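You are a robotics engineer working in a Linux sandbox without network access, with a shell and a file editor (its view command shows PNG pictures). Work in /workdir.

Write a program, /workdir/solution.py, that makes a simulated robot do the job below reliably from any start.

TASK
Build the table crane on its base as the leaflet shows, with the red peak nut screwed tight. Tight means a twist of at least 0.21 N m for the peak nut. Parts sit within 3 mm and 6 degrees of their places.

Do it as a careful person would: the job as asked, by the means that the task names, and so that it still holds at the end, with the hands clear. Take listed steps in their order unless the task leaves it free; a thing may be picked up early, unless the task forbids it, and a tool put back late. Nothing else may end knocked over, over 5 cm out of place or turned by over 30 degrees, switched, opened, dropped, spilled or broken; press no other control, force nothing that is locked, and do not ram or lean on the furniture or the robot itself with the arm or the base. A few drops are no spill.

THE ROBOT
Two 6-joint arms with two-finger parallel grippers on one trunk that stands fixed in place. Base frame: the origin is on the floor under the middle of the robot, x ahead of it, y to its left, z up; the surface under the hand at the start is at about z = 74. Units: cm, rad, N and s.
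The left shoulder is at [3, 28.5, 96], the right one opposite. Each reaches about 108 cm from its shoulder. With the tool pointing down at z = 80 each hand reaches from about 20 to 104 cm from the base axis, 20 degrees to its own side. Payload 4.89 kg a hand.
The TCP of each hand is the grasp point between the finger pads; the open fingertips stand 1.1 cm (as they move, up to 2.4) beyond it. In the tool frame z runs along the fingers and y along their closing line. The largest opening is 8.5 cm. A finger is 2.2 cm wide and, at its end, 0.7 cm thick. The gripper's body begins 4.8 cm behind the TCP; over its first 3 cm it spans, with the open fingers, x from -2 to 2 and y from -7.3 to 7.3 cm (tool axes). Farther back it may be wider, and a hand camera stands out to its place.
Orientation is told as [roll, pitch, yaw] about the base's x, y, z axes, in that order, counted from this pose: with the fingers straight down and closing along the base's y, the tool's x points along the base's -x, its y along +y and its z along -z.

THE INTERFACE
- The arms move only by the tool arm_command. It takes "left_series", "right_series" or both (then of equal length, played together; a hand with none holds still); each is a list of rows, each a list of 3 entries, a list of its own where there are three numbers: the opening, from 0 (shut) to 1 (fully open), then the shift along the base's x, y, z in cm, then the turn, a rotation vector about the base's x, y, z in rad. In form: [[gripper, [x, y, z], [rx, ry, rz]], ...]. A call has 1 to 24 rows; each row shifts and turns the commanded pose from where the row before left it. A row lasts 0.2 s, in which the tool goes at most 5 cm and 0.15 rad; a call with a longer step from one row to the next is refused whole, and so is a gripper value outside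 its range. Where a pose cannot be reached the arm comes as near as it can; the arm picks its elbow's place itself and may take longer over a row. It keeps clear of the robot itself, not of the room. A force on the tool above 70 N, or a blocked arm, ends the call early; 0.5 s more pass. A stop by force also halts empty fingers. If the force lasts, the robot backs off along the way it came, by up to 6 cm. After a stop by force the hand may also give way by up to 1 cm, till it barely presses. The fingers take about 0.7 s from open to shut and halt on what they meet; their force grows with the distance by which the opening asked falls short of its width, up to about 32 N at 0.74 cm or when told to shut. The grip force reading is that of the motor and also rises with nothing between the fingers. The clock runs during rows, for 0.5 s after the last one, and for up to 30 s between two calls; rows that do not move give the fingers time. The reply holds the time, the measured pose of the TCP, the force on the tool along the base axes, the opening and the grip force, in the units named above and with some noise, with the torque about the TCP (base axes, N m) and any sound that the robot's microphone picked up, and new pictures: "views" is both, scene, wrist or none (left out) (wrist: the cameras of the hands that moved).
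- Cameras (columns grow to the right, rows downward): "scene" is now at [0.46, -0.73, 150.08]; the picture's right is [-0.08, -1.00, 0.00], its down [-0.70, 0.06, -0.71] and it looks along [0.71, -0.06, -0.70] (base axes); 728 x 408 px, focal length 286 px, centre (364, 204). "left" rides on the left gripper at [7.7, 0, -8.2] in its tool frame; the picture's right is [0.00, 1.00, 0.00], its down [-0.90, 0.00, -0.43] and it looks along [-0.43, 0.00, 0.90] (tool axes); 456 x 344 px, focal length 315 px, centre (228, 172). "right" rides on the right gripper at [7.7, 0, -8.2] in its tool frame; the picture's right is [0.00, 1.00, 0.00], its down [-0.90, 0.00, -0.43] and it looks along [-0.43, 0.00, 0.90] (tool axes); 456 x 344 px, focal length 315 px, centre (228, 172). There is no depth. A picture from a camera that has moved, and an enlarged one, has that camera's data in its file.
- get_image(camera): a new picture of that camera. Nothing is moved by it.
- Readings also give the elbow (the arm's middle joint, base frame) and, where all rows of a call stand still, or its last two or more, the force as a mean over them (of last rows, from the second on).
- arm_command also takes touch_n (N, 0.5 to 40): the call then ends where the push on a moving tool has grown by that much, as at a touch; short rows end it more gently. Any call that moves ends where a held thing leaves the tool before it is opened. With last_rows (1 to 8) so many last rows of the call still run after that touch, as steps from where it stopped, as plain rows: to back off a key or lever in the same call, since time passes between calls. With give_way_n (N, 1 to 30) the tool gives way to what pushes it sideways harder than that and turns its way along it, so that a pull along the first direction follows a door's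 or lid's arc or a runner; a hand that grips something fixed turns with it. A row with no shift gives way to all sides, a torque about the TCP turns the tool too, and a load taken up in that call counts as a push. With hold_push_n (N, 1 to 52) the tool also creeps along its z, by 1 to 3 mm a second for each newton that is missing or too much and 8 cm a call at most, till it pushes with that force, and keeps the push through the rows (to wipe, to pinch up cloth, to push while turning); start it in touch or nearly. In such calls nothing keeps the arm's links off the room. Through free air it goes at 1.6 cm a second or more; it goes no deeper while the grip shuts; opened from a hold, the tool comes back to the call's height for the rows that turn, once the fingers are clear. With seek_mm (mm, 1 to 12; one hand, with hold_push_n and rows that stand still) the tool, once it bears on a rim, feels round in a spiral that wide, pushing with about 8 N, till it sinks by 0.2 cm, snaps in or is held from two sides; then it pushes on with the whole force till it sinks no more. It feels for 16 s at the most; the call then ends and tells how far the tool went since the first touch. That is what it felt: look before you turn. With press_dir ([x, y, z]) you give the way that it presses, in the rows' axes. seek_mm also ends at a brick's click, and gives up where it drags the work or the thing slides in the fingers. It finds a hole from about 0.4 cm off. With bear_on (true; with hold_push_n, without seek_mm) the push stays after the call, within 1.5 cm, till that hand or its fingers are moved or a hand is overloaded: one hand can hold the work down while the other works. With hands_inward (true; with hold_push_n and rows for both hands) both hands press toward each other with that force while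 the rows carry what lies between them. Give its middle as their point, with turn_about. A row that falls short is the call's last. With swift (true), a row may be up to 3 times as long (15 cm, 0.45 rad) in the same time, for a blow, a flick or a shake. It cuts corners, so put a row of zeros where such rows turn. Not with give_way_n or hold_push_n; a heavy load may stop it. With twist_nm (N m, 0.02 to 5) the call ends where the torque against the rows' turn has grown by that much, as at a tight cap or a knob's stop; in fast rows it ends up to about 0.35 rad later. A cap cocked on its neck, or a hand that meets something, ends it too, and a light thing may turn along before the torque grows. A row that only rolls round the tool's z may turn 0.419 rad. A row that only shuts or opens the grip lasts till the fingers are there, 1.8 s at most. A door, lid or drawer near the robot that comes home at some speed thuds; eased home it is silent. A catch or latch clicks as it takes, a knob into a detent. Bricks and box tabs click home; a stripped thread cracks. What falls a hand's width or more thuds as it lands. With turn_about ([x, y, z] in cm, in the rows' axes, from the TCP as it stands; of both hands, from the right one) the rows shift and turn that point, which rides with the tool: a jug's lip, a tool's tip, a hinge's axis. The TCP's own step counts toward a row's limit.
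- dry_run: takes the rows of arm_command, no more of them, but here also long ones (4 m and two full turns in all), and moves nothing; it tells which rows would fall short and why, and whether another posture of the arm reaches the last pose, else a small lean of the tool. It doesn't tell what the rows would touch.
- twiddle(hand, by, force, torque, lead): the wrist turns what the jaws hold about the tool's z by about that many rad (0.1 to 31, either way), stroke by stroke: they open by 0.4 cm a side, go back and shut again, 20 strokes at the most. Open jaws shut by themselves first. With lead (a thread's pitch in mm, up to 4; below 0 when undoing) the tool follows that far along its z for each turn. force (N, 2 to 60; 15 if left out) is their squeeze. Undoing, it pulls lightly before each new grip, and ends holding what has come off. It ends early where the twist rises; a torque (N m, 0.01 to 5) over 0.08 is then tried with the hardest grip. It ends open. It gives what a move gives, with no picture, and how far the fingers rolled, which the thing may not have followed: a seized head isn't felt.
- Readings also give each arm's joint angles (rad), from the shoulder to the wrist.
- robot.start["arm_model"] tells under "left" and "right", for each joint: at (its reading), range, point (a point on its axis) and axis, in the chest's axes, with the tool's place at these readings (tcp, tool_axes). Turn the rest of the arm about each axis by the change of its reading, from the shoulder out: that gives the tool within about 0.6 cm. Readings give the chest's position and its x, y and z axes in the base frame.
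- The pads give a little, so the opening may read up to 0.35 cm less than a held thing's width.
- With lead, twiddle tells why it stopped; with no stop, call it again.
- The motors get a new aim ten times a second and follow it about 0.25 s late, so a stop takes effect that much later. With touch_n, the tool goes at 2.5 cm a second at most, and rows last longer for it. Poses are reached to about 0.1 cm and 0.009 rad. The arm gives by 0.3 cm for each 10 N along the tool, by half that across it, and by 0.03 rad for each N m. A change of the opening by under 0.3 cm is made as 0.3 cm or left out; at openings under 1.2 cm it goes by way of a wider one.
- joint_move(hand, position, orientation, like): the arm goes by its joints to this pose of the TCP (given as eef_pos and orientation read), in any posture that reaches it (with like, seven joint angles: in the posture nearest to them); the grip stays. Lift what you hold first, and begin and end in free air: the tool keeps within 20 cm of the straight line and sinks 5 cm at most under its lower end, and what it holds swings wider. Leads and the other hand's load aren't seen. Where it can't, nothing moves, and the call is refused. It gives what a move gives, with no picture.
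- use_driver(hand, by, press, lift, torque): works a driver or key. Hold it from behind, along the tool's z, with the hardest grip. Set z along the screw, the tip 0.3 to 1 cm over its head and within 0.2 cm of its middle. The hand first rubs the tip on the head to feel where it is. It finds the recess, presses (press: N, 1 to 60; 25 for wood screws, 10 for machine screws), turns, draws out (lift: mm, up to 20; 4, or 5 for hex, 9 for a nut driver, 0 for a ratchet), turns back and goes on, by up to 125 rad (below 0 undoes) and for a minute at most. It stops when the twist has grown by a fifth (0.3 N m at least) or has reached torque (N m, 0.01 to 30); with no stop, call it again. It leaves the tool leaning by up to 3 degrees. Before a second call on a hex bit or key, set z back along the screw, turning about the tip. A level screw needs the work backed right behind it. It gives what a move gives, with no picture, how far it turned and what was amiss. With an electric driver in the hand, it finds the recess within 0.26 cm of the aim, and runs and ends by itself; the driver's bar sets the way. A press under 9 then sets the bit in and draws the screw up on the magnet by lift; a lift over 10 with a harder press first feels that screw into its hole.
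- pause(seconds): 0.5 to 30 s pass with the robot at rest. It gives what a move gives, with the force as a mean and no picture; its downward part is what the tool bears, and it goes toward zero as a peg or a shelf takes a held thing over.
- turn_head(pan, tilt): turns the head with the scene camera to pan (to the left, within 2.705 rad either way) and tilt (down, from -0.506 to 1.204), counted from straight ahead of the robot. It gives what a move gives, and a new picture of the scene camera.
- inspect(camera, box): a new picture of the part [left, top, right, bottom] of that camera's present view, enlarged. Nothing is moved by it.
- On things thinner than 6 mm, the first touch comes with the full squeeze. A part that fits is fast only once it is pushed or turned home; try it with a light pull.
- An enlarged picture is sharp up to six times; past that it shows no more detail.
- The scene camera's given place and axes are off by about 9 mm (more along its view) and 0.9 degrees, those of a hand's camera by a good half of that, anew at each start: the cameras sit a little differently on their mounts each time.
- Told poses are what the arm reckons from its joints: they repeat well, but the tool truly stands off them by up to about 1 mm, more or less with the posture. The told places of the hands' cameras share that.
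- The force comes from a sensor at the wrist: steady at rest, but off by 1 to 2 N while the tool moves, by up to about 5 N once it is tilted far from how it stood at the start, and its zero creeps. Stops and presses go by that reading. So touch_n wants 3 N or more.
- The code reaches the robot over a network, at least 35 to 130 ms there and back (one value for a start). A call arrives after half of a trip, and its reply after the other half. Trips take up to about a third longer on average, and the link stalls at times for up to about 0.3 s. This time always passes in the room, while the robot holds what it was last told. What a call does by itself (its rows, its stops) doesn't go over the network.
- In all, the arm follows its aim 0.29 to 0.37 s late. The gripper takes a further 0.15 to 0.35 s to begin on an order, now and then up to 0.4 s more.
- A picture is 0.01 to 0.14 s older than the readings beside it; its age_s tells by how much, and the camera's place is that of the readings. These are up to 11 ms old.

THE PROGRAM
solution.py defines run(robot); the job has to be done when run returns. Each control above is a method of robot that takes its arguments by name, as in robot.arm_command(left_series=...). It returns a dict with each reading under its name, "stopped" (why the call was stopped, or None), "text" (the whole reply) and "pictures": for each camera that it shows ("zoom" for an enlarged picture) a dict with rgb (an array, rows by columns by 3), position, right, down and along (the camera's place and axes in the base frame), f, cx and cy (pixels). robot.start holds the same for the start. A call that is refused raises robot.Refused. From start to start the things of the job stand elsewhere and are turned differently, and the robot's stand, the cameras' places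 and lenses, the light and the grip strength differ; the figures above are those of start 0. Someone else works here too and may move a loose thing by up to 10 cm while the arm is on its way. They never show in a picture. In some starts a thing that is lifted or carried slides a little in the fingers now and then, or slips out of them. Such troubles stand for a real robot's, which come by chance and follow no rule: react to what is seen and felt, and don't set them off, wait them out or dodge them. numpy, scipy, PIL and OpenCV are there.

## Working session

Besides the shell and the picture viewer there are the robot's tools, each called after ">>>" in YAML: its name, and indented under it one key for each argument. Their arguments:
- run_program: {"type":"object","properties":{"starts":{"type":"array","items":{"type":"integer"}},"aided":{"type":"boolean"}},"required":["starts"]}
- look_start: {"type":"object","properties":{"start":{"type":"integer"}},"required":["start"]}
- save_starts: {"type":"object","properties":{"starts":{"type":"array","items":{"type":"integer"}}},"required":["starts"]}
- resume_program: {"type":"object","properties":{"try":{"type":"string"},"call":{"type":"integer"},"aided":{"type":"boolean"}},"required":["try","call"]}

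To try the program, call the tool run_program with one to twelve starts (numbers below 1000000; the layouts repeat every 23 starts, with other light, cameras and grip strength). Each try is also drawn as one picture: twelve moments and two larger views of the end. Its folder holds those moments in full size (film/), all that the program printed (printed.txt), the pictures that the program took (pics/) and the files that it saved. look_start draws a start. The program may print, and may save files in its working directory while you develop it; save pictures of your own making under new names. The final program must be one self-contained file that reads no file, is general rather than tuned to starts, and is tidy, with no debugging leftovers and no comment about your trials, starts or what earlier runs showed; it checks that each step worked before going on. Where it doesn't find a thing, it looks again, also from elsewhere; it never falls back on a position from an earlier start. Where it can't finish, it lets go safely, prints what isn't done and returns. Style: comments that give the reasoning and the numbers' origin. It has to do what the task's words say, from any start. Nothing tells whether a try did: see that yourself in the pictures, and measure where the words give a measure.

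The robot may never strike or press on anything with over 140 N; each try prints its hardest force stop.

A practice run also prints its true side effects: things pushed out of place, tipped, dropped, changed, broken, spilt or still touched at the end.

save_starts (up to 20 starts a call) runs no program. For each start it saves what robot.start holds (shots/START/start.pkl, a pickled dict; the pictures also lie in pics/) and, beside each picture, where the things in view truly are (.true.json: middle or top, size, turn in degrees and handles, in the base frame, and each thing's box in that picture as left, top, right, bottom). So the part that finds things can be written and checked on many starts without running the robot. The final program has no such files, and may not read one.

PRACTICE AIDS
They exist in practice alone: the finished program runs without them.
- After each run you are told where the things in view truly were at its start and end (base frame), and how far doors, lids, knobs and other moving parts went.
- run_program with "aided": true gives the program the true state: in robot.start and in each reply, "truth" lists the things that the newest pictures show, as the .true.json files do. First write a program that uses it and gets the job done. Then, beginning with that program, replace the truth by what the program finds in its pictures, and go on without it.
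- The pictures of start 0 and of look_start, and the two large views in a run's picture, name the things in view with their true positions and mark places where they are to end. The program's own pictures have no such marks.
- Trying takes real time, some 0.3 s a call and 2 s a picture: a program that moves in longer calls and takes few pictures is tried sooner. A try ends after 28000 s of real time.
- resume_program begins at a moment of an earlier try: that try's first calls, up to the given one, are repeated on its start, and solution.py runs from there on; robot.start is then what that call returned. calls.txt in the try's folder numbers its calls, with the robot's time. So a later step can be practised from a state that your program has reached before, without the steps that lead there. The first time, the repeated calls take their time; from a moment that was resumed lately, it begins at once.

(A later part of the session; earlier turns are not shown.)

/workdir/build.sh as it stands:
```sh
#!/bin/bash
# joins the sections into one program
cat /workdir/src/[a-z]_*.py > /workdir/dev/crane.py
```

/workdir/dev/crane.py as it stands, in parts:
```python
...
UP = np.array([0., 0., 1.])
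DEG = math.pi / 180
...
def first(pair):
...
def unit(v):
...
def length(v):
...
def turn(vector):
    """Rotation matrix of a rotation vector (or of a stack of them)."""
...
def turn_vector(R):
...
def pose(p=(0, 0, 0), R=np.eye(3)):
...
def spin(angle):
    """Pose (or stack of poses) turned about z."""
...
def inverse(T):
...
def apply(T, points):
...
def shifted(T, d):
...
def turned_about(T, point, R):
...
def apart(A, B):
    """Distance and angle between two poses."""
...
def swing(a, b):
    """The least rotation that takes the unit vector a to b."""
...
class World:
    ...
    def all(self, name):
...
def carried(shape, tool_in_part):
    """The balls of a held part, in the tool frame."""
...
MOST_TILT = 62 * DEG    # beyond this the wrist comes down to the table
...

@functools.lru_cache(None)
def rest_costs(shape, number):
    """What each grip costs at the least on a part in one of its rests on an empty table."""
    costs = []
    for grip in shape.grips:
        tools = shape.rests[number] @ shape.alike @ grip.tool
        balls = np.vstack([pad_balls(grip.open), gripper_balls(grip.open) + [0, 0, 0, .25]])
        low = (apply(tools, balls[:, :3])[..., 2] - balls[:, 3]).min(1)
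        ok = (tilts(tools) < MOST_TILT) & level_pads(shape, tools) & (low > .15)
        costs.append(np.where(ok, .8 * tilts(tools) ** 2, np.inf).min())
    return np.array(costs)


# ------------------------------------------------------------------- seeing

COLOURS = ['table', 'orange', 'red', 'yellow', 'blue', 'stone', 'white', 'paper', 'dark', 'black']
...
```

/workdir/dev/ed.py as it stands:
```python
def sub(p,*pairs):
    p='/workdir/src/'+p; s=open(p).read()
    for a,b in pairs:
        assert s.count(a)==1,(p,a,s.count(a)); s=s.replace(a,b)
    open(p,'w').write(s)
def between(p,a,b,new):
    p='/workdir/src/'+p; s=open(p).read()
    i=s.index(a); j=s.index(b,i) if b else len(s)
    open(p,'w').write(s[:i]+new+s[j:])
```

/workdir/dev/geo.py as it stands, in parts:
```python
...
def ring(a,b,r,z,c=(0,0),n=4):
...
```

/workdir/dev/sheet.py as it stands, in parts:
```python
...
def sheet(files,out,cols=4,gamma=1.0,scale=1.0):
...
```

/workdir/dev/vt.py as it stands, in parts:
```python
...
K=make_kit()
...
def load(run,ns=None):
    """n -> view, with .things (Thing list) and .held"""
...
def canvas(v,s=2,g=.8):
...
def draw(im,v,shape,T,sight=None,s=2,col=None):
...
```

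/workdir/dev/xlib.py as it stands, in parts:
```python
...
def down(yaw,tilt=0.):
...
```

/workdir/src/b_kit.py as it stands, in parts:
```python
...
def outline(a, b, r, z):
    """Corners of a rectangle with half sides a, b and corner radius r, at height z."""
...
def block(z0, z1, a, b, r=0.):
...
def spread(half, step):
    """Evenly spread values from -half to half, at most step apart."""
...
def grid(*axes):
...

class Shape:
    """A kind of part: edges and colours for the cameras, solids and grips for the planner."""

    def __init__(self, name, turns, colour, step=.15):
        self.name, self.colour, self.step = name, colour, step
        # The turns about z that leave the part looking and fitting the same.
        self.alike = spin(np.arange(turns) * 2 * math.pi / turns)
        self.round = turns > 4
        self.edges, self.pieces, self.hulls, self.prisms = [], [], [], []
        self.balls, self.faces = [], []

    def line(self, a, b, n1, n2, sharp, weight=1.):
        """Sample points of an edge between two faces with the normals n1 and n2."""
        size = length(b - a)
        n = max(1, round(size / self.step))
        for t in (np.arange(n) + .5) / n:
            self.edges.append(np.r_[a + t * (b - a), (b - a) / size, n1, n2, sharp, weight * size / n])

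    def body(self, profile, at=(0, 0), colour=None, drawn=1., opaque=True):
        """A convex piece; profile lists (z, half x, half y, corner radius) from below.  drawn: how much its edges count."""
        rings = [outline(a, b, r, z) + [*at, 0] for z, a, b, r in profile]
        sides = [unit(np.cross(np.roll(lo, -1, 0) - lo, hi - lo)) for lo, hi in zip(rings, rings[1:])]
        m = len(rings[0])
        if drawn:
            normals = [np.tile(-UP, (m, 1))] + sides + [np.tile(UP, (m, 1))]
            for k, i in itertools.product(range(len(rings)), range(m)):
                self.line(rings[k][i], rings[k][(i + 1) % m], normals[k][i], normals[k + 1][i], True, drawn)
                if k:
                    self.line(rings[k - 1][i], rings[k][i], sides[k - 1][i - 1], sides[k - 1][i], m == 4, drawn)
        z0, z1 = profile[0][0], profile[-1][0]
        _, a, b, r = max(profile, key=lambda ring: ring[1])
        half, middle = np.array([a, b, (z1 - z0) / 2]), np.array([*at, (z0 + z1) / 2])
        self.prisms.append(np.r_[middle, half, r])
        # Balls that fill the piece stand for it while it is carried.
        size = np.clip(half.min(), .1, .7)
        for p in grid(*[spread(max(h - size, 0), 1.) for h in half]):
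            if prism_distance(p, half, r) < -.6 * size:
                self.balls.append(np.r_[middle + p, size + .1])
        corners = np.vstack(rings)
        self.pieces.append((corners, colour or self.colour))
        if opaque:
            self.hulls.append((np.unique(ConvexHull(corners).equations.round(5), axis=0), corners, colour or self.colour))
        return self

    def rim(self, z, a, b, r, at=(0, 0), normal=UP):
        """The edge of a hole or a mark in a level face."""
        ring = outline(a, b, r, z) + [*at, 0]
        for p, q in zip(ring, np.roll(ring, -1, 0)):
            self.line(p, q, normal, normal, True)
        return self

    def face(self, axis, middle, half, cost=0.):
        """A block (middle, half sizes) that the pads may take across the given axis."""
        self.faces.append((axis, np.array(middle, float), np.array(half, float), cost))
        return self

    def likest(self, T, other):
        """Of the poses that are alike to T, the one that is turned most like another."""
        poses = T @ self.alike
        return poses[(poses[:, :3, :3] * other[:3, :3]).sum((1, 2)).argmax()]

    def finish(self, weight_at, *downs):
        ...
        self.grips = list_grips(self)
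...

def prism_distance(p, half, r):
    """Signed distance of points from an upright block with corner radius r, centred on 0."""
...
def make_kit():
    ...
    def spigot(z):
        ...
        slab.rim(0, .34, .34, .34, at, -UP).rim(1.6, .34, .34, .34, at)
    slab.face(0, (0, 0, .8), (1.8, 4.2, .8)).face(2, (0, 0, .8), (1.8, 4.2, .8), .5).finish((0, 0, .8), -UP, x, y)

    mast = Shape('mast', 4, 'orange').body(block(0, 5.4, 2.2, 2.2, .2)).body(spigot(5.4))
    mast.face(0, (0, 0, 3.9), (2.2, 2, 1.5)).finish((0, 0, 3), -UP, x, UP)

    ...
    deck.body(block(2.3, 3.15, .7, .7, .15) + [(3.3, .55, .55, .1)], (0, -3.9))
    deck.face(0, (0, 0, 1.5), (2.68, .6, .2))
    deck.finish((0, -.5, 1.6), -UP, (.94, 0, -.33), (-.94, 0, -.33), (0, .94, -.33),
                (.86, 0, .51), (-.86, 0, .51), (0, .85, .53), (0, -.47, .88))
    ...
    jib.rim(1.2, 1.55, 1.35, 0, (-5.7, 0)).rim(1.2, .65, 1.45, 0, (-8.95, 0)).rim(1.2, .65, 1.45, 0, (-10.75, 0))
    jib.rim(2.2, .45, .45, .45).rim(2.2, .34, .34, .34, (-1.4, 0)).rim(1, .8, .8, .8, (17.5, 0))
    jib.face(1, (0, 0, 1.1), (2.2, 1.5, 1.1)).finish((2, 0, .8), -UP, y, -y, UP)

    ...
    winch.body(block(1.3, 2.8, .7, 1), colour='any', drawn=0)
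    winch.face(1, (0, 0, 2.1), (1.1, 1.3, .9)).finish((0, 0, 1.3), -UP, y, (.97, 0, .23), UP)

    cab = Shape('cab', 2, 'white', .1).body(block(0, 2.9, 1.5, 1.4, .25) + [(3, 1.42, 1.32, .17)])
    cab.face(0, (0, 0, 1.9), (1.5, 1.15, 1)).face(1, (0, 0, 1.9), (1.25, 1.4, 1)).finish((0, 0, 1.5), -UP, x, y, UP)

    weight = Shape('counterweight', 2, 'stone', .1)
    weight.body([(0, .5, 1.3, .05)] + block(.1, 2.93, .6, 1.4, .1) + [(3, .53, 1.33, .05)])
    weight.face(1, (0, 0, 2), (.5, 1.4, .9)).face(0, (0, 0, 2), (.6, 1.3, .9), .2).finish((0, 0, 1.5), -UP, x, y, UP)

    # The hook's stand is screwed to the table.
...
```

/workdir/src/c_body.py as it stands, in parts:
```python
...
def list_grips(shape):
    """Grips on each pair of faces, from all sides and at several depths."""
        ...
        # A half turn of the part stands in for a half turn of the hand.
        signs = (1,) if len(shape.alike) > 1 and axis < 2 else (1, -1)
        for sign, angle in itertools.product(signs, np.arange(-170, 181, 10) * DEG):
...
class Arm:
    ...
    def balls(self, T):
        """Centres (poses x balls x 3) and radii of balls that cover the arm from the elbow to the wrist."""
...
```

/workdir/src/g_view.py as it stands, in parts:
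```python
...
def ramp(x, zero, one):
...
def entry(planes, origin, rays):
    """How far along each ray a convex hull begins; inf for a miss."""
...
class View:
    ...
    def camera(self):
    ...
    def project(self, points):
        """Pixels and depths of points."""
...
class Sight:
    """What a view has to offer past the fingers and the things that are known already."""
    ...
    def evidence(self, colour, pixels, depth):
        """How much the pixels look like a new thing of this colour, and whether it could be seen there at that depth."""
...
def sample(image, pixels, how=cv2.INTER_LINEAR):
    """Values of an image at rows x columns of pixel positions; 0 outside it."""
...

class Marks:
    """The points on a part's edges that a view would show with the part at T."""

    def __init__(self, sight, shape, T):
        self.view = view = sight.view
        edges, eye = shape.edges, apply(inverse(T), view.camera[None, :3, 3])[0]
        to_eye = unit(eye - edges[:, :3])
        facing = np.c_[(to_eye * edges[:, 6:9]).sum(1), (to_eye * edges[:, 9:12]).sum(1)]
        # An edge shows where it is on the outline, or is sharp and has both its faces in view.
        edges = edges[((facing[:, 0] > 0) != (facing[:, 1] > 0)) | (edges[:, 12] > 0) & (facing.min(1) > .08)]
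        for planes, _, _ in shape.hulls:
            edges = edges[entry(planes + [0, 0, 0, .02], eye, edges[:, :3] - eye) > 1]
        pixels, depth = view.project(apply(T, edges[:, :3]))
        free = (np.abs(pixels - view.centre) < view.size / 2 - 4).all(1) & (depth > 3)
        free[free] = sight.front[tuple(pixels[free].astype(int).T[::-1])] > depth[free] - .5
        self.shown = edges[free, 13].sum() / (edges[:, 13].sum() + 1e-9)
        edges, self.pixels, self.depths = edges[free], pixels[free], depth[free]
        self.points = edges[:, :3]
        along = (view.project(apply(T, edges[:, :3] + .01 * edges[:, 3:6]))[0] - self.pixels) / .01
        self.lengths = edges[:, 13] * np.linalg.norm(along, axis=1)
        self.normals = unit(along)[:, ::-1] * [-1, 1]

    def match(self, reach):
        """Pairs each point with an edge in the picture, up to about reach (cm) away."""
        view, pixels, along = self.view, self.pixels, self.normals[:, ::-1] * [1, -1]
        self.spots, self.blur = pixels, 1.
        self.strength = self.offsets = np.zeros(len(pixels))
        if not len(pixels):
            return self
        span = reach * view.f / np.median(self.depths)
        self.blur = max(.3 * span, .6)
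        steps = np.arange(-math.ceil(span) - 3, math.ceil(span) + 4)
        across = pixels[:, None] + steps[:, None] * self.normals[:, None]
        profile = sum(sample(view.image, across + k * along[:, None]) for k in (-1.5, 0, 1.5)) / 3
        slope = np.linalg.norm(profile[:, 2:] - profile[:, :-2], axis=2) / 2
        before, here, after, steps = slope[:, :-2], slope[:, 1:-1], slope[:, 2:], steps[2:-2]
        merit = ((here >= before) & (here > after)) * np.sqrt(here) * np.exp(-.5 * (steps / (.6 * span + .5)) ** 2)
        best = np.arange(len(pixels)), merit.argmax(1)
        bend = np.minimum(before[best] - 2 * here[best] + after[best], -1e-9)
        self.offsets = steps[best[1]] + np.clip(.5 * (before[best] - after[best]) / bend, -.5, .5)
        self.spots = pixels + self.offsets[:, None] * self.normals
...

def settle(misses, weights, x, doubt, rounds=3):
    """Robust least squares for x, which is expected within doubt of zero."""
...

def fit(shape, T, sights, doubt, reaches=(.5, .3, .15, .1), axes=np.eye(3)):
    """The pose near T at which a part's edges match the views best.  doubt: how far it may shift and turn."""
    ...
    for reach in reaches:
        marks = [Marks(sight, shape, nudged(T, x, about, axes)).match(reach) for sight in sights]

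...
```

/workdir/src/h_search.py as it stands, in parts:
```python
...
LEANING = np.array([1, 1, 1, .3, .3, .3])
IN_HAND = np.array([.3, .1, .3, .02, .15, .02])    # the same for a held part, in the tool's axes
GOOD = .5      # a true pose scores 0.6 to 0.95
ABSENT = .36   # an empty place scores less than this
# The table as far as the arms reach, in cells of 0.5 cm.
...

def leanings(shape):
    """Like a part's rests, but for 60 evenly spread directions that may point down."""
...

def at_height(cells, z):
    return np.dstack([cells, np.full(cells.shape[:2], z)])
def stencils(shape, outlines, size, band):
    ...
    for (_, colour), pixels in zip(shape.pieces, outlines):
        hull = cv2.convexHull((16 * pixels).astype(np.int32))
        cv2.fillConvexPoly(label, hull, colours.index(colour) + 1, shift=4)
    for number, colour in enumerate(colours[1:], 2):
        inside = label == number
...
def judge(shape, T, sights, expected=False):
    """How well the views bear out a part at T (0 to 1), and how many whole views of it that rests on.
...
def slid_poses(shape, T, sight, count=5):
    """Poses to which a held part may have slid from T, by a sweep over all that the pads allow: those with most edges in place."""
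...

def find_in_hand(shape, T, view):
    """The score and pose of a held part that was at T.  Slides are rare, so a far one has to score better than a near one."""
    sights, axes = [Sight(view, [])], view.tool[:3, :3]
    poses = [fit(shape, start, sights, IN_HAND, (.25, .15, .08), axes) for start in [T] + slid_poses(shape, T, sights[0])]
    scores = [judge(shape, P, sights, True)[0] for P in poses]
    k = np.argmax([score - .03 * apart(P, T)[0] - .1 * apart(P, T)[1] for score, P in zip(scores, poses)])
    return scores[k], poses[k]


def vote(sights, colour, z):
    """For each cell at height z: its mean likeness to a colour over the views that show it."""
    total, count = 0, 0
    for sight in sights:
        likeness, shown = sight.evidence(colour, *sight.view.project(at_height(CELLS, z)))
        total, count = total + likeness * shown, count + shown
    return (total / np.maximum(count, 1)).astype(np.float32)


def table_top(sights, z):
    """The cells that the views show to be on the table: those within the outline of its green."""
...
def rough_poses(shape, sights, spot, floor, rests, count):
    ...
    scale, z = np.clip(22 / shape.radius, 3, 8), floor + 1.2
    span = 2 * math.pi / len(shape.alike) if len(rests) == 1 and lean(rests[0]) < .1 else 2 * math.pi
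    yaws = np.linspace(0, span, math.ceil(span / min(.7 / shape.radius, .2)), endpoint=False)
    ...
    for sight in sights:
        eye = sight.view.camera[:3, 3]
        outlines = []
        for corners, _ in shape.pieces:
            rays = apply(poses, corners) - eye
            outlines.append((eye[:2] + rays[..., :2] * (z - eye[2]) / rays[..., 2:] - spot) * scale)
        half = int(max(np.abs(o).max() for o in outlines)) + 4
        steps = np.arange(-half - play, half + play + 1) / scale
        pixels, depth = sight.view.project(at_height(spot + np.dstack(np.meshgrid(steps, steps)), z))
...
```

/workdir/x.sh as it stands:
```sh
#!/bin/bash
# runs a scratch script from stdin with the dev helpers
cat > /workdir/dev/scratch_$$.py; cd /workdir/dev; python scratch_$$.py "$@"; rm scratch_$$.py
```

```bash
cd /workdir && cp -r src /tmp/src_ctx3 && ./x.sh <<'EOF'
from ed import *
between('b_kit.py','class Shape:','def prism_distance','''class Shape:
    """A kind of part: edges and colours for the cameras, solids and grips for the planner."""

    def __init__(self, name, turns, colour, step=.15):
        self.name, self.turns, self.colour, self.step = name, turns, colour, step
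        # The motions that leave the part looking and fitting the same: so many turns about z.
        self.alike = spin(np.arange(turns) * 2 * math.pi / turns)
        self.round = turns > 4
        self.edges, self.pieces, self.hulls, self.prisms = [], [], [], []
        self.balls, self.faces = [], []

    def line(self, a, b, n1, n2, inner, weight=1.):
        """Sample points of an edge between two faces with the normals n1 and n2.  inner: how well it shows off the outline."""
        size = length(b - a)
        n = max(1, round(size / self.step))
        for t in (np.arange(n) + .5) / n:
            self.edges.append(np.r_[a + t * (b - a), (b - a) / size, n1, n2, inner, weight * size / n])

    def body(self, profile, at=(0, 0), colour=None, drawn=1., opaque=True):
        """A convex piece; profile lists (z, half x, half y, corner radius) from below.  drawn: how much its edges count."""
        rings = [outline(a, b, r, z) + [*at, 0] for z, a, b, r in profile]
        sides = [unit(np.cross(np.roll(lo, -1, 0) - lo, hi - lo)) for lo, hi in zip(rings, rings[1:])]
        m = len(rings[0])
        if drawn:
            normals = [np.tile(-UP, (m, 1))] + sides + [np.tile(UP, (m, 1))]
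            # A crease shows only by the light, and the less the flatter it is.
            for k, i in itertools.product(range(len(rings)), range(m)):
                n1, n2 = normals[k][i], normals[k + 1][i]
                self.line(rings[k][i], rings[k][(i + 1) % m], n1, n2, .6 * (1 - n1 @ n2), drawn)
                if k:
                    self.line(rings[k - 1][i], rings[k][i], sides[k - 1][i - 1], sides[k - 1][i], .6 * (m == 4), drawn)
        z0, z1 = profile[0][0], profile[-1][0]
        _, a, b, r = max(profile, key=lambda ring: ring[1])
        half, middle = np.array([a, b, (z1 - z0) / 2]), np.array([*at, (z0 + z1) / 2])
        self.prisms.append(np.r_[middle, half, r])
        # Balls that fill the piece stand for it while it is carried.
        size = np.clip(half.min(), .1, .7)
        for p in grid(*[spread(max(h - size, 0), 1.) for h in half]):
            if prism_distance(p, half, r) < -.6 * size:
                self.balls.append(np.r_[middle + p, size + .1])
        corners = np.vstack(rings)
        self.pieces.append((corners, colour or self.colour))
        if opaque:
            self.hulls.append((np.unique(ConvexHull(corners).equations.round(5), axis=0), corners, colour or self.colour))
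        return self

    def mark(self, ring, normal):
        """The edge of a hole or a mark in a flat face."""
        for p, q in zip(ring, np.roll(ring, -1, 0)):
            self.line(p, q, normal, normal, 1)
        return self

    def rim(self, z, a, b, r, at=(0, 0), normal=UP):
        return self.mark(outline(a, b, r, z) + [*at, 0], normal)

    def face(self, axis, middle, half, cost=0.):
        """A block (middle, half sizes) that the pads may take across the given axis."""
        self.faces.append((axis, np.array(middle, float), np.array(half, float), cost))
        return self

    def likest(self, T, other):
        """Of the poses that are alike to T, the one that is turned most like another."""
        poses = T @ self.alike
        return poses[(poses[:, :3, :3] * other[:3, :3]).sum((1, 2)).argmax()]

    def finish(self, weight_at, *downs, reversible=False):
        """downs: for each way in which the part can lie, its direction that then points down; the usual one first."""
        self.edges, self.prisms, self.balls = np.reshape(self.edges, (-1, 14)), np.array(self.prisms), np.array(self.balls)
        corners = np.vstack([corners for corners, _ in self.pieces])
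        self.corners = corners[ConvexHull(corners).vertices]
        self.middle = np.array(weight_at, float)
        self.radius = np.linalg.norm(self.corners - self.middle, axis=1).max()
        if reversible:
            self.alike = np.concatenate([self.alike, turned_about(self.alike, self.middle, turn([math.pi, 0, 0]))])
        # Quarter and half turns that leave about the same outline, so that a rough search can't tell them apart.
        low, high, self.lookalikes = corners.min(0), corners.max(0), [np.eye(4)]
        for R in Rotation.create_group('O').as_matrix():
            T = turned_about(np.eye(4), (low + high) / 2, R)
            new = all(apart(self.likest(T, other), other)[1] > .1 for other in self.lookalikes)
            if new and np.allclose(np.abs(R) @ (high - low), high - low, rtol=.2):
                self.lookalikes.append(T)
        self.grips = list_grips(self)
        self.rests = [self.lowered(down) for down in unit(downs)]
        return self

    def lowered(self, down):
        """The pose in which the part touches the plane z = 0, with this direction of it pointing down."""
        return pose((self.corners @ down).max() * UP, swing(down, -UP))

    @functools.cached_property
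    def skin(self):
        """Points on the part's surface, about 0.25 cm apart."""
        points = []
        for *middle, a, b, c, r in self.prisms:
            cloud = grid(spread(a, .25), spread(b, .25), spread(c, .25))
            points.append(middle + cloud[np.abs(prism_distance(cloud, [a, b, c], r) + .08) < .13])
        return np.vstack(points)


''')
sub('b_kit.py',
("slab.face(0, (0, 0, .8), (1.8, 4.2, .8)).face(2, (0, 0, .8), (1.8, 4.2, .8), .5).finish((0, 0, .8), -UP, x, y)",
 "slab.face(0, (0, 0, .8), (1.8, 4.2, .8)).face(2, (0, 0, .8), (1.8, 4.2, .8), .5)\n    slab.finish((0, 0, .8), -UP, x, y, reversible=True)"),
(".body(block(0, 5.4, 2.2, 2.2, .2)).body(spigot(5.4))\n",".body(block(0, 5.4, 2.2, 2.2, .2)).body(spigot(5.4)).rim(0, 1.55, 1.55, .2, normal=-UP)\n"),
("    deck.face(0, (0, 0, 1.5), (2.68, .6, .2))\n","    deck.face(0, (0, 0, 1.5), (2.68, .6, .2))\n"),
("""    jib.rim(2.2, .45, .45, .45).rim(2.2, .34, .34, .34, (-1.4, 0)).rim(1, .8, .8, .8, (17.5, 0))
""","""    for at, top, r in ((0, 2.2, .45), (-1.4, 2.2, .34), (17.5, 1, .8)):
        jib.rim(top, r, r, r, (at, 0)).rim(0, r, r, r, (at, 0), -UP)
"""),
("""block(0, 2.9, 1.5, 1.4, .25) + [(3, 1.42, 1.32, .17)])
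""","""block(0, 2.89, 1.5, 1.4, .25) + [(3, 1.39, 1.29, .14)])
    cab.rim(0, .75, .75, .15, normal=-UP)
    for side in (1, -1):
        cab.mark(outline(1.03, .56, 0, 1.5 * side)[:, [2, 0, 1]] + 2.01 * UP, side * x)
        cab.mark(outline(1.13, .56, 0, 1.4 * side)[:, [0, 2, 1]] + 2.01 * UP, side * y)
"""),
("""    weight.body([(0, .5, 1.3, .05)] + block(.1, 2.93, .6, 1.4, .1) + [(3, .53, 1.33, .05)])
    weight.face(1, (0, 0, 2), (.5, 1.4, .9)).face(0, (0, 0, 2), (.6, 1.3, .9), .2).finish((0, 0, 1.5), -UP, x, y, UP)
""","""    weight.body([(0, .52, 1.32, .05)] + block(.08, 2.92, .6, 1.4, .1) + [(3, .52, 1.32, .05)])
    weight.face(1, (0, 0, 2), (.5, 1.4, .9)).face(0, (0, 0, 2), (.6, 1.3, .9), .2)
    weight.finish((0, 0, 1.5), -UP, x, y, reversible=True)
"""))
sub('c_body.py',("signs = (1,) if len(shape.alike) > 1 and axis < 2 else (1, -1)","signs = (1,) if shape.turns > 1 and axis < 2 else (1, -1)"))
EOF
./build.sh; ./x.sh <<'EOF'
from vt import *
for s in K.values(): print(s.name,len(s.alike),len(s.lookalikes),len(s.grips),len(s.skin),[int(np.isfinite(rest_costs(s,k)).sum()) for k in range(len(s.rests))] if s.grips else '')
# rest graph: carries needed from each rest to the upright one
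for s in K.values():
    if not s.grips: continue
    L=np.array([np.isfinite(rest_costs(s,k)) for k in range(len(s.rests))]); final=np.array([g.pitch<(.01 if s.name=='nut' else MOST_TILT) or len(s.alike)>s.turns and g.pitch>math.pi-MOST_TILT for g in s.grips])
    d=np.where((L&final).any(1),1,99)
    for _ in range(4): d=np.minimum(d,np.array([min([d[j]+1 for j in range(len(d)) if (L[i]&L[j]).any()]+[99]) for i in range(len(d))]))
    print(s.name,d)
EOF
```

```text
leaflet 1 4 0 51938 
base 1 4 32 10258 [32]
mast 4 2 135 2648 [69, 98, 4]
jib 1 4 227 9037 [79, 0, 0, 73]
deck 1 8 248 4087 [74, 0, 0, 56, 0, 0, 59, 97]
stand 4 2 0 1914 
slab 4 1 270 1764 [48, 160, 108]
cab 2 12 432 814 [142, 118, 112, 84]
winch 2 12 186 1278 [61, 0, 88, 23]
nut 24 2 208 996 [94, 32]
hook 24 2 203 734 [116, 5]
counterweight 4 2 392 530 [190, 20, 108]
base [1]
mast [1 1 2]
jib [ 1 99 99 99]
deck [ 1 99 99  1 99 99  1  2]
slab [1 2 1]
cab [1 1 1 2]
winch [ 1 99  1  2]
nut [2 1]
hook [ 1 99]
counterweight [1 1 1]
```

```bash
cd /workdir && ./x.sh <<'EOF'
from ed import *
sub('b_kit.py',
("winch.face(1, (0, 0, 2.1), (1.1, 1.3, .9)).finish((0, 0, 1.3), -UP, y, (.97, 0, .23), UP)",
 "winch.face(1, (0, 0, 2.1), (1.1, 1.3, .9)).face(0, (0, 0, .65), (1.5, 1.1, .55), .3)\n    winch.finish((0, 0, 1.3), -UP, y, (.97, 0, .23), UP)"),
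("""        self.rests = [self.lowered(down) for down in unit(downs)]
""","""        self.rests = np.array([self.lowered(down) for down in unit(downs)])
        self.downs = -(self.rests[:, None] @ self.alike)[..., 2, :3]
"""))
between('g_view.py','class Marks:','def settle','''class Marks:
    """The points on a part's edges that a view would show with the part at T."""

    def __init__(self, sight, shape, T):
        self.sight, self.view, self.shape, self.pose = sight, sight.view, shape, T
        view, edges, eye = sight.view, shape.edges, apply(inverse(T), sight.view.camera[None, :3, 3])[0]
        to_eye = unit(eye - edges[:, :3])
        facing = np.c_[(to_eye * edges[:, 6:9]).sum(1), (to_eye * edges[:, 9:12]).sum(1)]
        # An edge shows where it is on the outline, or is sharp and has both its faces in view.
        counts = edges[:, 13] * np.where((facing[:, 0] > 0) != (facing[:, 1] > 0), 1, edges[:, 12] * (facing.min(1) > .08))
        edges = np.c_[edges[:, :6], counts][counts > 0]
        for planes, _, _ in shape.hulls:
            edges = edges[entry(planes + [0, 0, 0, .02], eye, edges[:, :3] - eye) > 1]
        pixels, depth = view.project(apply(T, edges[:, :3]))
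        free = (np.abs(pixels - view.centre) < view.size / 2 - 4).all(1) & (depth > 3)
        free[free] = sight.front[tuple(pixels[free].astype(int).T[::-1])] > depth[free] - .5
        self.shown = edges[free, 6].sum() / (edges[:, 6].sum() + 1e-9)
        edges, self.pixels, self.depths = edges[free], pixels[free], depth[free]
        self.points = edges[:, :3]
        along = (view.project(apply(T, edges[:, :3] + .01 * edges[:, 3:6]))[0] - self.pixels) / .01
        self.lengths = edges[:, 6] * np.linalg.norm(along, axis=1)
        self.normals = unit(along)[:, ::-1] * [-1, 1]

    def across(self, steps):
        return self.pixels[:, None] + np.asarray(steps)[:, None] * self.normals[:, None]

    def edge_slopes(self, steps):
        """How fast the picture changes at steps across the edges."""
        along = self.normals[:, None, ::-1] * [1, -1]
        profile = sum(sample(self.view.image, self.across(steps) + k * along) for k in (-1.5, 0, 1.5)) / 3
        return np.linalg.norm(profile[:, 2:] - profile[:, :-2], axis=2) / 2

    def colour_slopes(self, steps):
        """How fast the part's own colour fades outward across its outline; scaled like a slope of the picture."""
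        shape, label = self.shape, np.zeros(self.view.size[::-1], np.float32)
        for corners, colour in sorted(shape.pieces, key=lambda piece: piece[1] == shape.colour):
            fill(label, self.view.project(apply(self.pose, corners))[0], 1 if colour == shape.colour else .5)
        outward = np.trunc(-np.diff(sample(label, self.across([-2.5, 2.5]), cv2.INTER_NEAREST)))
        likeness, shown = self.sight.evidence(shape.colour, self.across(steps), self.depths[:, None] - .5)
        likeness, shown = cv2.blur(likeness, (5, 1)), cv2.erode(shown.view(np.uint8), np.ones((1, 7)))
        return np.maximum(outward * (likeness[:, :-2] - likeness[:, 2:]), 0) * shown[:, 1:-1] * .25

    def match(self, reach, by_colour=False):
        """Pairs each point with an edge in the picture, up to about reach (cm) away."""
        self.spots, self.blur = self.pixels, 1.
        self.strength = self.offsets = np.zeros(len(self.pixels))
        if not len(self.pixels):
            return self
        span = reach * self.view.f / np.median(self.depths)
        self.blur = max(.3 * span, .6)
        steps = np.arange(-math.ceil(span) - 3, math.ceil(span) + 4)
        slope = (self.colour_slopes if by_colour else self.edge_slopes)(steps)
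        before, here, after, steps = slope[:, :-2], slope[:, 1:-1], slope[:, 2:], steps[2:-2]
        merit = ((here >= before) & (here > after)) * np.sqrt(here) * np.exp(-.5 * (steps / (.6 * span + .5)) ** 2)
        best = np.arange(len(merit)), merit.argmax(1)
        bend = np.minimum(before[best] - 2 * here[best] + after[best], -1e-9)
        self.offsets = steps[best[1]] + np.clip(.5 * (before[best] - after[best]) / bend, -.5, .5)
        self.spots = self.pixels + self.offsets[:, None] * self.normals
        # Grain makes slopes of up to 0.02 a pixel; a clear edge has 0.07.
        self.strength = ramp(here[best], .02, .07) * (merit[best] > 0)
        return self

    @property
    def weights(self):
        """About every 4 pixels of edge count as one measurement."""
        return self.strength * self.lengths / 4

    def misses(self, T):
        return ((self.view.project(apply(T, self.points))[0] - self.spots) * self.normals).sum(1) / self.blur


''')
sub('g_view.py',
('''class Marks:
''','''def fill(image, pixels, value):
    """Paints the convex outline of some points, to a sixteenth of a pixel."""
    cv2.fillConvexPoly(image, cv2.convexHull((16 * np.clip(pixels, -999, 1999)).astype(np.int32)), value, shift=4)


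class Marks:
'''),
("reaches=(.5, .3, .15, .1), axes=np.eye(3)):","reaches=(.5, .3, .15, .1), axes=np.eye(3), by_colour=False):"),
(".match(reach) for sight in sights]",".match(reach, by_colour) for sight in sights]"))
sub('h_search.py',
("""        hull = cv2.convexHull((16 * pixels).astype(np.int32))
        cv2.fillConvexPoly(label, hull, colours.index(colour) + 1, shift=4)
""","""        fill(label, pixels, colours.index(colour) + 1)
"""),
("span = 2 * math.pi / len(shape.alike) if len(rests) == 1","span = 2 * math.pi / shape.turns if len(rests) == 1"),
("""        eye = sight.view.camera[:3, 3]
        outlines = []
        for corners, _ in shape.pieces:
            rays = apply(poses, corners) - eye
            outlines.append((eye[:2] + rays[..., :2] * (z - eye[2]) / rays[..., 2:] - spot) * scale)
        half = int(max(np.abs(o).max() for o in outlines)) + 4
""","""        eye, most = sight.view.camera[:3, 3], 1.5 * shape.radius + 3
        outlines = []
        for corners, _ in shape.pieces:
            rays = apply(poses, corners) - eye
            outlines.append(scale * np.clip(eye[:2] + rays[..., :2] * (z - eye[2]) / np.minimum(rays[..., 2:], -1) - spot, -most, most))
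        half = int(max(np.abs(o).max() for o in outlines)) + 4
"""))
between('h_search.py','def leanings','def at_height','''@functools.lru_cache(None)
def leanings(shape):
    """A part's rests, and poses like them for directions 25 degrees apart that may point down."""
    k = np.arange(66) + .5
    z, angle = 1 - k / 33, k * math.pi * (3 - math.sqrt(5))
    poses = list(shape.rests)
    for down in np.c_[np.sqrt(1 - z ** 2) * np.cos(angle), np.sqrt(1 - z ** 2) * np.sin(angle), z]:
        # Symmetry makes many of them one, and nothing stands on end that is as long as the jib.
        known = -(np.array(poses)[:, None] @ shape.alike)[..., 2, :3]
        if (known @ down).max() < math.cos(15 * DEG) and ((shape.corners - shape.middle) @ down).max() < 6:
            poses.append(shape.lowered(down))
    return np.array(poses)


''')
between('h_search.py','def find_in_hand','def vote','''def find_in_hand(shape, T, view):
    """The score and pose of a held part that was at T.

    One view leaves its distance in doubt by 0.15 cm, which is worse than the grip was known.  So the part is taken to have
    stayed, or to have slid straight down, unless another pose scores clearly better.
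    """
    sights, axes = [Sight(view, [])], view.tool[:3, :3]
    level = unit(np.cross(axes[:, 1], UP))
    plumb = np.c_[level, axes[:, 1], np.cross(level, axes[:, 1])]
    found = [(.025 * down, fit(shape, shifted(T, -down * UP), sights, SLID, (.2, .12, .08), plumb)) for down in (0, .3, .6, .9)]
    for start in [T] + slid_poses(shape, T, sights[0]):
        P = fit(shape, start, sights, IN_HAND, (.25, .15, .08), axes)
        found.append((.07 + .03 * apart(P, T)[0] + .15 * apart(P, T)[1], P))
    scores = [judge(shape, P, sights, True)[0] for _, P in found]
    k = np.argmax([score - handicap for score, (handicap, _) in zip(scores, found)])
    return scores[k], found[k][1]


''')
sub('h_search.py',("""IN_HAND = np.array([.3, .1, .3, .02, .15, .02])    # the same for a held part, in the tool's axes
""","""IN_HAND = np.array([.3, .1, .3, .02, .15, .02])    # the same for a held part, in the tool's axes
SLID = np.array([.005, .1, .3, .005, .003, .005])  # and for one that can only have slid down the pads
"""))
EOF
./build.sh; cd dev; (python replay.py 014_start19 222 > /tmp/r19.txt &  python replay.py 014_start18 250 > /tmp/r18.txt; wait); grep -E "in hand|END|TROUBLE" /tmp/r19.txt | cut -c1-120; tail -3 /tmp/r18.txt
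```

```text
 41    92 cpu  27 in hand slab 0.94 [0.00 -0.02 0.02] [-0.08 -0.01 -0.12] 3.60
 43    93 cpu  28 in hand slab 0.95 [-0.00 -0.00 0.00] [0.00 0.02 -0.02] 3.60
 55   118 cpu  28 in hand slab 0.96 [-0.00 -0.03 -0.03] [-0.05 -0.07 -0.09] 3.60
 57   119 cpu  29 in hand slab 0.96 [-0.01 -0.00 0.02] [-0.18 0.04 -0.02] 3.60
 69   146 cpu  30 in hand slab 0.92 [0.00 -0.02 0.04] [-0.16 0.06 -0.05] 3.60
 71   147 cpu  30 in hand slab 0.95 [0.00 0.00 0.00] [0.02 0.12 -0.02] 3.60
END call 83: arm_command instead of get_image
Step 5: the right hand was held up on its way: None.
Step 5: the right hand was held up on its way: None.
END call 103: arm_command instead of get_image
```

```bash
cd /workdir && cat > dev/t10.py <<'EOF'
from vt import *
import collections
D=collections.defaultdict(list)
for run in sys.argv[1:]:
    L=[x for x in rec.load(run) if x[0]!='note']
    ns=[n for n,x in enumerate(L) if x[0]=='get_image' and x[3] in('put_in','put_down')]
    if run=='014_start1': ns=[n for n in ns if n<120 or 295<n<302]
    V=load(run,ns); last=-9
    for n,v in V.items():
        t=v.held
        if t is None: continue
        sc,T=find_in_hand(t.shape,t.pose,v); ch=inverse(v.tool)@T@inverse(t.pose)@v.tool
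        x=np.r_[sc,v.tool[:3,:3].T@(apply(T,t.shape.middle[None])[0]-t.middle),turn_vector(ch[:3,:3])/DEG]
        if length(x[1:4])>.2 or np.abs(x[4:]).max()>2 or sc<.7: print(run,n,t.shape.name,x.round(2),'second' if n-last<4 else '')
        elif n-last>3: D[t.shape.name].append(x)
        last=n
for k,v in D.items(): print(k,len(v),np.mean(v,0).round(2),np.std(v,0).round(2))
EOF
cd dev; time (python t10.py 014_start19 014_start1 015_start2 > /tmp/a.txt & python t10.py 014_start18 014_start0 014_start2 > /tmp/b.txt; wait); cat /tmp/a.txt /tmp/b.txt
```

```text
014_start19 115 mast [ 0.85 -0.   -0.04  0.54 -0.09  0.37  0.16] 
014_start19 199 nut [ 0.8  -0.97 -0.05  0.71 -0.16 26.99  0.17] 
014_start19 209 nut [ 0.84 -0.4  -0.02 -0.03  0.24  0.48  0.22] 
014_start19 287 hook [  0.71  -1.37   0.     1.33   0.3  -42.3   -0.05] 
014_start19 289 hook [  0.69  -0.87  -0.04   0.45  -0.09 -19.82   0.02] second
014_start1 59 slab [ 0.97  0.01 -0.   -0.04  0.11  2.28 -0.01] 
014_start1 82 slab [ 0.97  0.    0.   -0.07 -0.38  3.31  0.04] 
014_start1 111 slab [ 0.94  0.08  0.03  0.24 -0.1   0.47  0.2 ] 
014_start1 299 slab [ 0.97  0.01 -0.    0.38 -0.07 -0.05  0.03] 
slab 10 [ 0.95  0.   -0.   -0.01  0.01  0.11 -0.08] [0.02 0.03 0.02 0.04 0.15 0.22 0.16]
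mast 2 [ 0.85  0.   -0.03  0.01 -0.16  0.13  0.14] [0.02 0.   0.   0.03 0.08 0.02 0.07]
deck 1 [ 0.76  0.01 -0.03  0.05 -0.43  0.27  0.11] [0. 0. 0. 0. 0. 0. 0.]
jib 1 [ 0.87  0.02 -0.01  0.05  0.15 -0.13  0.27] [0. 0. 0. 0. 0. 0. 0.]
nut 1 [ 0.82 -0.01 -0.02  0.02 -0.01  0.12  0.03] [0. 0. 0. 0. 0. 0. 0.]
hook 2 [ 0.91  0.01 -0.02  0.01 -0.08 -0.03  0.06] [0.01 0.   0.02 0.   0.03 0.01 0.  ]
winch 1 [ 0.82 -0.   -0.01 -0.01 -0.08  0.01  0.08] [0. 0. 0. 0. 0. 0. 0.]
cab 1 [ 0.81  0.    0.01 -0.01  0.06  0.03 -0.09] [0. 0. 0. 0. 0. 0. 0.]
counterweight 1 [ 0.85 -0.01 -0.03 -0.06  0.1  -0.02 -0.12] [0. 0. 0. 0. 0. 0. 0.]
014_start0 200 nut [ 0.67  0.06 -0.01  0.07 -0.05 -0.03  0.04] 
slab 12 [ 0.92 -0.   -0.01  0.    0.01  0.04 -0.02] [0.05 0.   0.01 0.05 0.15 0.12 0.18]
hook 5 [ 0.9   0.01  0.    0.07  0.02  0.01 -0.01] [0.03 0.03 0.02 0.07 0.04 0.06 0.04]
counterweight 1 [ 0.8   0.   -0.    0.01 -0.04 -0.01  0.03] [0. 0. 0. 0. 0. 0. 0.]
mast 9 [0.87 0.   0.   0.04 0.03 0.09 0.01] [0.03 0.   0.01 0.04 0.1  0.16 0.11]
deck 3 [ 0.75 -0.    0.01  0.07 -0.01  0.04 -0.  ] [0.01 0.   0.01 0.01 0.13 0.13 0.06]
jib 3 [ 0.84  0.   -0.    0.   -0.07  0.01  0.11] [0.03 0.   0.   0.01 0.11 0.19 0.07]
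nut 6 [ 0.79 -0.02  0.   -0.01  0.02  0.05  0.02] [0.04 0.05 0.02 0.05 0.13 0.04 0.05]
real	0m28.887s
user	0m45.271s
sys	0m2.310s
```

```bash
cd /workdir && sed -n '/ 183 /,/ 215 /p' runs/014_start19/notes.txt | cut -c1-130; sed -n '/^264 /,/^299 /p' runs/014_start19/notes.txt | cut -c1-130;  ./x.sh <<'EOF'
from vt import *
V=load('014_start19',[199,209,283,287,289,196,197,205,206,207]); ims=[]
for n,v in V.items():
    im=canvas(v)
    t=v.held
    if t: draw(im,v,t.shape,t.pose,col=(255,0,0)); draw(im,v,t.shape,find_in_hand(t.shape,t.pose,v)[1])
    ims.append(im[180:,200:712])
sheet(ims,'/workdir/pics/o.png',3)
EOF
```

```text
264   689 2833 built jib 0.15 1.14 [-0.00 0.01 -0.01] [0.10 -0.10 -0.32]
264   689 2833 seated hook 0.00 2.17 [0.07 0.08 -0.18] [0.10 -1.88 -0.30]
264   689 2833 !! Step 11: the hook is not to be seen in its place
    Step 11: the hook is not to be seen in its place.
281   720 2920 found hook 0.80 [76.38 -43.86 76.07] 66.67 2
281   720 2921 move right hook True 1.50 30.00 36.34
283   728 2936 refit hook 0.89 [0.06 0.02]
284   731 2944 at pick None [0.02 -0.00 0.02]
285   733 2950 gap 2.48 2.40
287   737 2976 in hand hook 0.62 [2.08 -0.01 -0.18] [-0.29 -42.90 0.09] 2.36
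287   737 2976 built jib 0.27 0.23 [0.23 -0.33 0.05] [-0.01 1.22 1.22]
289   740 2986 in hand hook 0.62 [-0.04 -0.04 0.25] [-0.02 -19.93 0.06] 2.36
289   740 2986 built jib 0.25 0.50 [0.18 0.09 0.03] [0.27 0.89 -0.36]
289   740 2986 !! Step 11: the jib is not where it was.
    Step 11: the jib is not where it was.
291   745 3001 in hand hook 0.77 [-0.05 -0.01 0.02] [-0.33 1.96 -0.17] 2.36
292   749 3013 down stopped in row 15 (right hand): the force on the [0.02 0.01 -0.20]
295   752 3021 refit hook 0.83 [0.07 0.00]
299   758 3036 built base 0.59 0.67 [0.06 -0.02 0.01] [-0.02 -0.00 0.14]
```

View /workdir/pics/o.png

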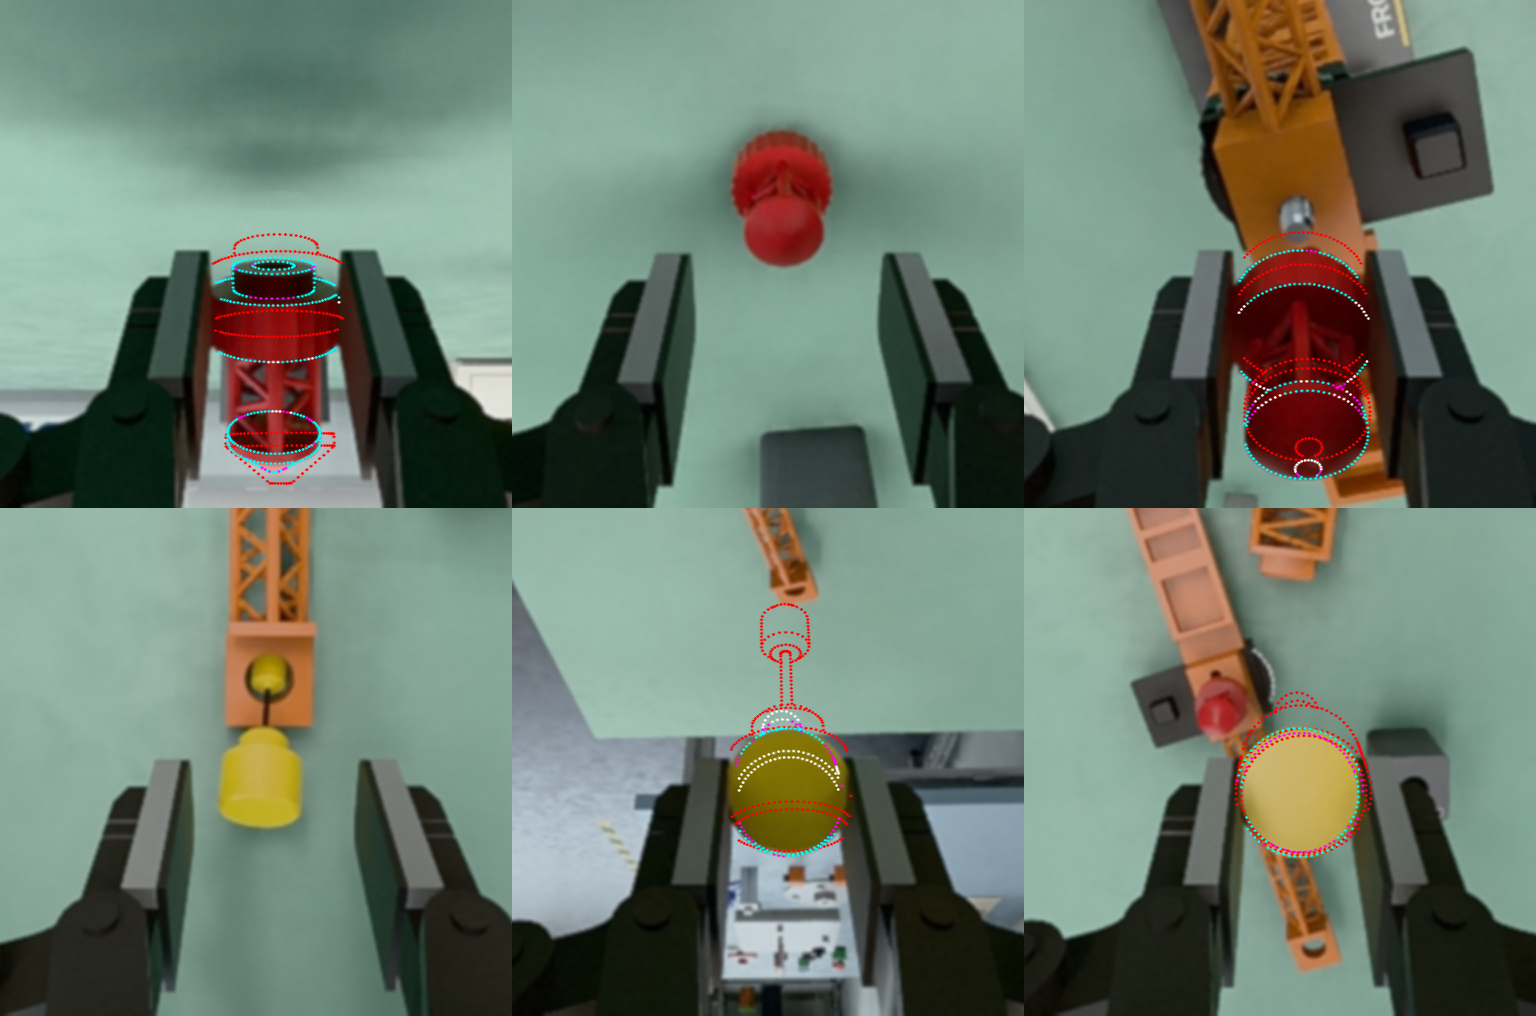

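```bash
cd /workdir && python dev/tt.py 014_start19 194 212 nut | cut -c1-230; grep -E "^(19[0-9]|20[0-9]|21[0-5]) " runs/014_start19/notes.txt | cut -c1-130;  python dev/tt.py 014_start19 111 117 mast | cut -c1-230
```

```text
194 396 arm_com r 14 [ 0.11 -0.95 -0.18] op3.78 [71.17, -36.25, 82.48] [0.003, 1.052, -1.609] [-1.1, -1.3, -0.6] 3.76  {}  []
195 IMG take nut [71.3, -32.5, 75.3] y-12 t100
196 400 arm_com r 6 [-0.08  3.19 -6.08] op3.78 [71.03, -33.07, 76.39] [0.005, 1.052, -1.607] [-0.4, -1.1, 0.1] 3.76  {'touch_n': 5}  []
197 402 arm_com r 1 [0. 0. 0.] op0.00 [71.03, -33.08, 76.39] [0.005, 1.052, -1.607] [-0.4, -1.2, 0.2] 2.72  {}  []
198 407 arm_com r 22 [-1.45  1.08  2.71] op0.00 [69.61, -32.01, 79.06] [-0.004, -0.693, -0.002] [-1.3, 0.6, 1.2] 2.72  {}  []
199 IMG put_down nut [72.5, -32.1, 78.7] y130 t26
200 411 arm_com r 16 [-0.03  0.01 -3.06] op0.00 [69.67, -32.02, 76.71] [-0.002, -0.702, -0.002] [-2.3, 0.8, 1.6] 2.72 stopped in row 14 (right hand): the force on the tool changed by as mu {'touch_n': 3}  []
201 412 arm_com r 1 [0. 0. 0.] op3.78 [69.67, -32.02, 76.71] [-0.004, -0.702, -0.002] [-2.2, 1.0, 1.5] 3.81  {}  []
202 414 arm_com r 6 [0. 0. 6.] op3.78 [69.63, -32.03, 82.74] [-0.004, -0.702, -0.002] [-1.6, 1.0, 0.3] 3.81  {}  []
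203 IMG look_back nut [71.5, -32.0, 76.2] y129 t0
204 417 arm_com r 8 [1.42 0.04 0.05] op3.78 [71.02, -31.96, 82.83] [0.005, -0.007, -0.096] [-0.1, -0.2, 0.0] 3.81  {}  []
205 IMG take nut [71.5, -32.0, 76.2] y129 t0
206 421 arm_com r 6 [-0.01 -0.01 -6.03] op3.78 [70.97, -31.98, 76.73] [-0.003, -0.007, -0.164] [-0.2, -0.1, 0.3] 3.81  {'touch_n': 5}  []
207 422 arm_com r 1 [0. 0. 0.] op0.00 [70.97, -31.98, 76.73] [-0.003, -0.007, -0.164] [0.1, -0.1, 0.4] 2.72  {}  []
208 428 arm_com r 22 [ 7.12 27.69 25.14] op0.00 [78.13, -4.26, 101.81] [0.002, 0.0, 1.26] [0.4, -0.9, -0.1] 2.72  {}  []
209 IMG put_in nut [78.3, -3.9, 101.3] y-151 t1
210 429 arm_com r 2 [-0.17 -0.42 -0.95] op0.00 [77.91, -4.66, 100.94] [0.003, -0.009, 1.258] [0.4, -0.2, 0.2] 2.72  {}  []
211 IMG put_in nut [78.1, -4.3, 100.4] y-151 t0
212 431 arm_com r 2 [ 0.04 -0.03 -0.05] op0.00 [77.99, -4.67, 100.83] [0.005, -0.009, 1.267] [0.6, -0.3, -0.1] 2.72  {}  []
192   387 1340 refit nut 0.83 [0.32 0.04]
192   387 1342 move right nut False 1.69 40.00 60.26
195   396 1367 refit nut 0.82 [0.18 0.01]
196   400 1376 at pick None [-0.06 -0.01 -0.01]
197   402 1380 gap 2.72 2.78
199   407 1401 in hand nut 0.81 [-1.75 -0.05 0.70] [-0.16 26.60 0.14] 2.72
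200   411 1416 down stopped in row 14 (right hand): the force on the [0.09 -0.02 0.11]
203   414 1428 refit nut 0.53 [0.13 0.10]
203   414 1430 move right nut True 0.04 0.00 0.46
205   417 1441 refit nut 0.58 [0.05 0.06]
206   421 1449 at pick None [-0.04 -0.01 -0.07]
207   422 1453 gap 2.72 2.78
209   428 1476 in hand nut 0.80 [-0.42 -0.01 -0.02] [0.22 0.70 0.27] 2.72
209   428 1476 built jib 0.87 0.26 [-0.00 0.01 0.01] [-0.13 0.03 -0.08]
211   429 1484 in hand nut 0.81 [-0.01 0.00 0.01] [0.02 -0.06 0.30] 2.72
211   429 1484 built jib 0.87 0.50 [0.00 0.00 0.03] [0.18 -0.08 -0.03]
212   431 1491 above [0.04 0.02 1.64]
213   434 1508 push None [-0.04 -0.00 0.57] [0.30 -0.60 2.30]
111 IMG take section [61.8, -19.2, 77.3] y85 t0; section [72.5, -37.3, 77.3] y-174 t0; section [64.0, -27.5, 77.3] y85 t0
112 234 arm_com r 6 [-0.04 -0.06 -6.08] op5.40 [63.76, -27.46, 79.13] [0.005, -0.005, -0.091] [-0.2, -0.6, 0.3] 5.41  {'touch_n': 5}  []
113 236 arm_com r 1 [0. 0. 0.] op0.00 [63.76, -27.47, 79.14] [0.005, -0.005, -0.091] [0.0, -0.4, 0.4] 4.35  {}  []
114 239 arm_com r 14 [14.38 23.15  7.47] op0.00 [78.2, -4.26, 86.51] [0.0, 0.0, -0.023] [-0.4, -0.6, -0.6] 4.35  {}  []
115 IMG put_in section [61.8, -19.2, 77.3] y85 t0; section [72.5, -37.3, 77.3] y-174 t0; section [78.4, -4.3, 84.1] y89 t1
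116 241 arm_com r 4 [-0.22 -0.01 -3.29] op0.00 [77.98, -4.38, 83.23] [0.002, -0.019, -0.031] [0.0, -0.4, 0.0] 4.35  {}  []
117 IMG put_in section [61.8, -19.2, 77.3] y85 t0; section [72.5, -37.3, 77.3] y-174 t0; section [78.2, -4.4, 80.9] y88 t0
```

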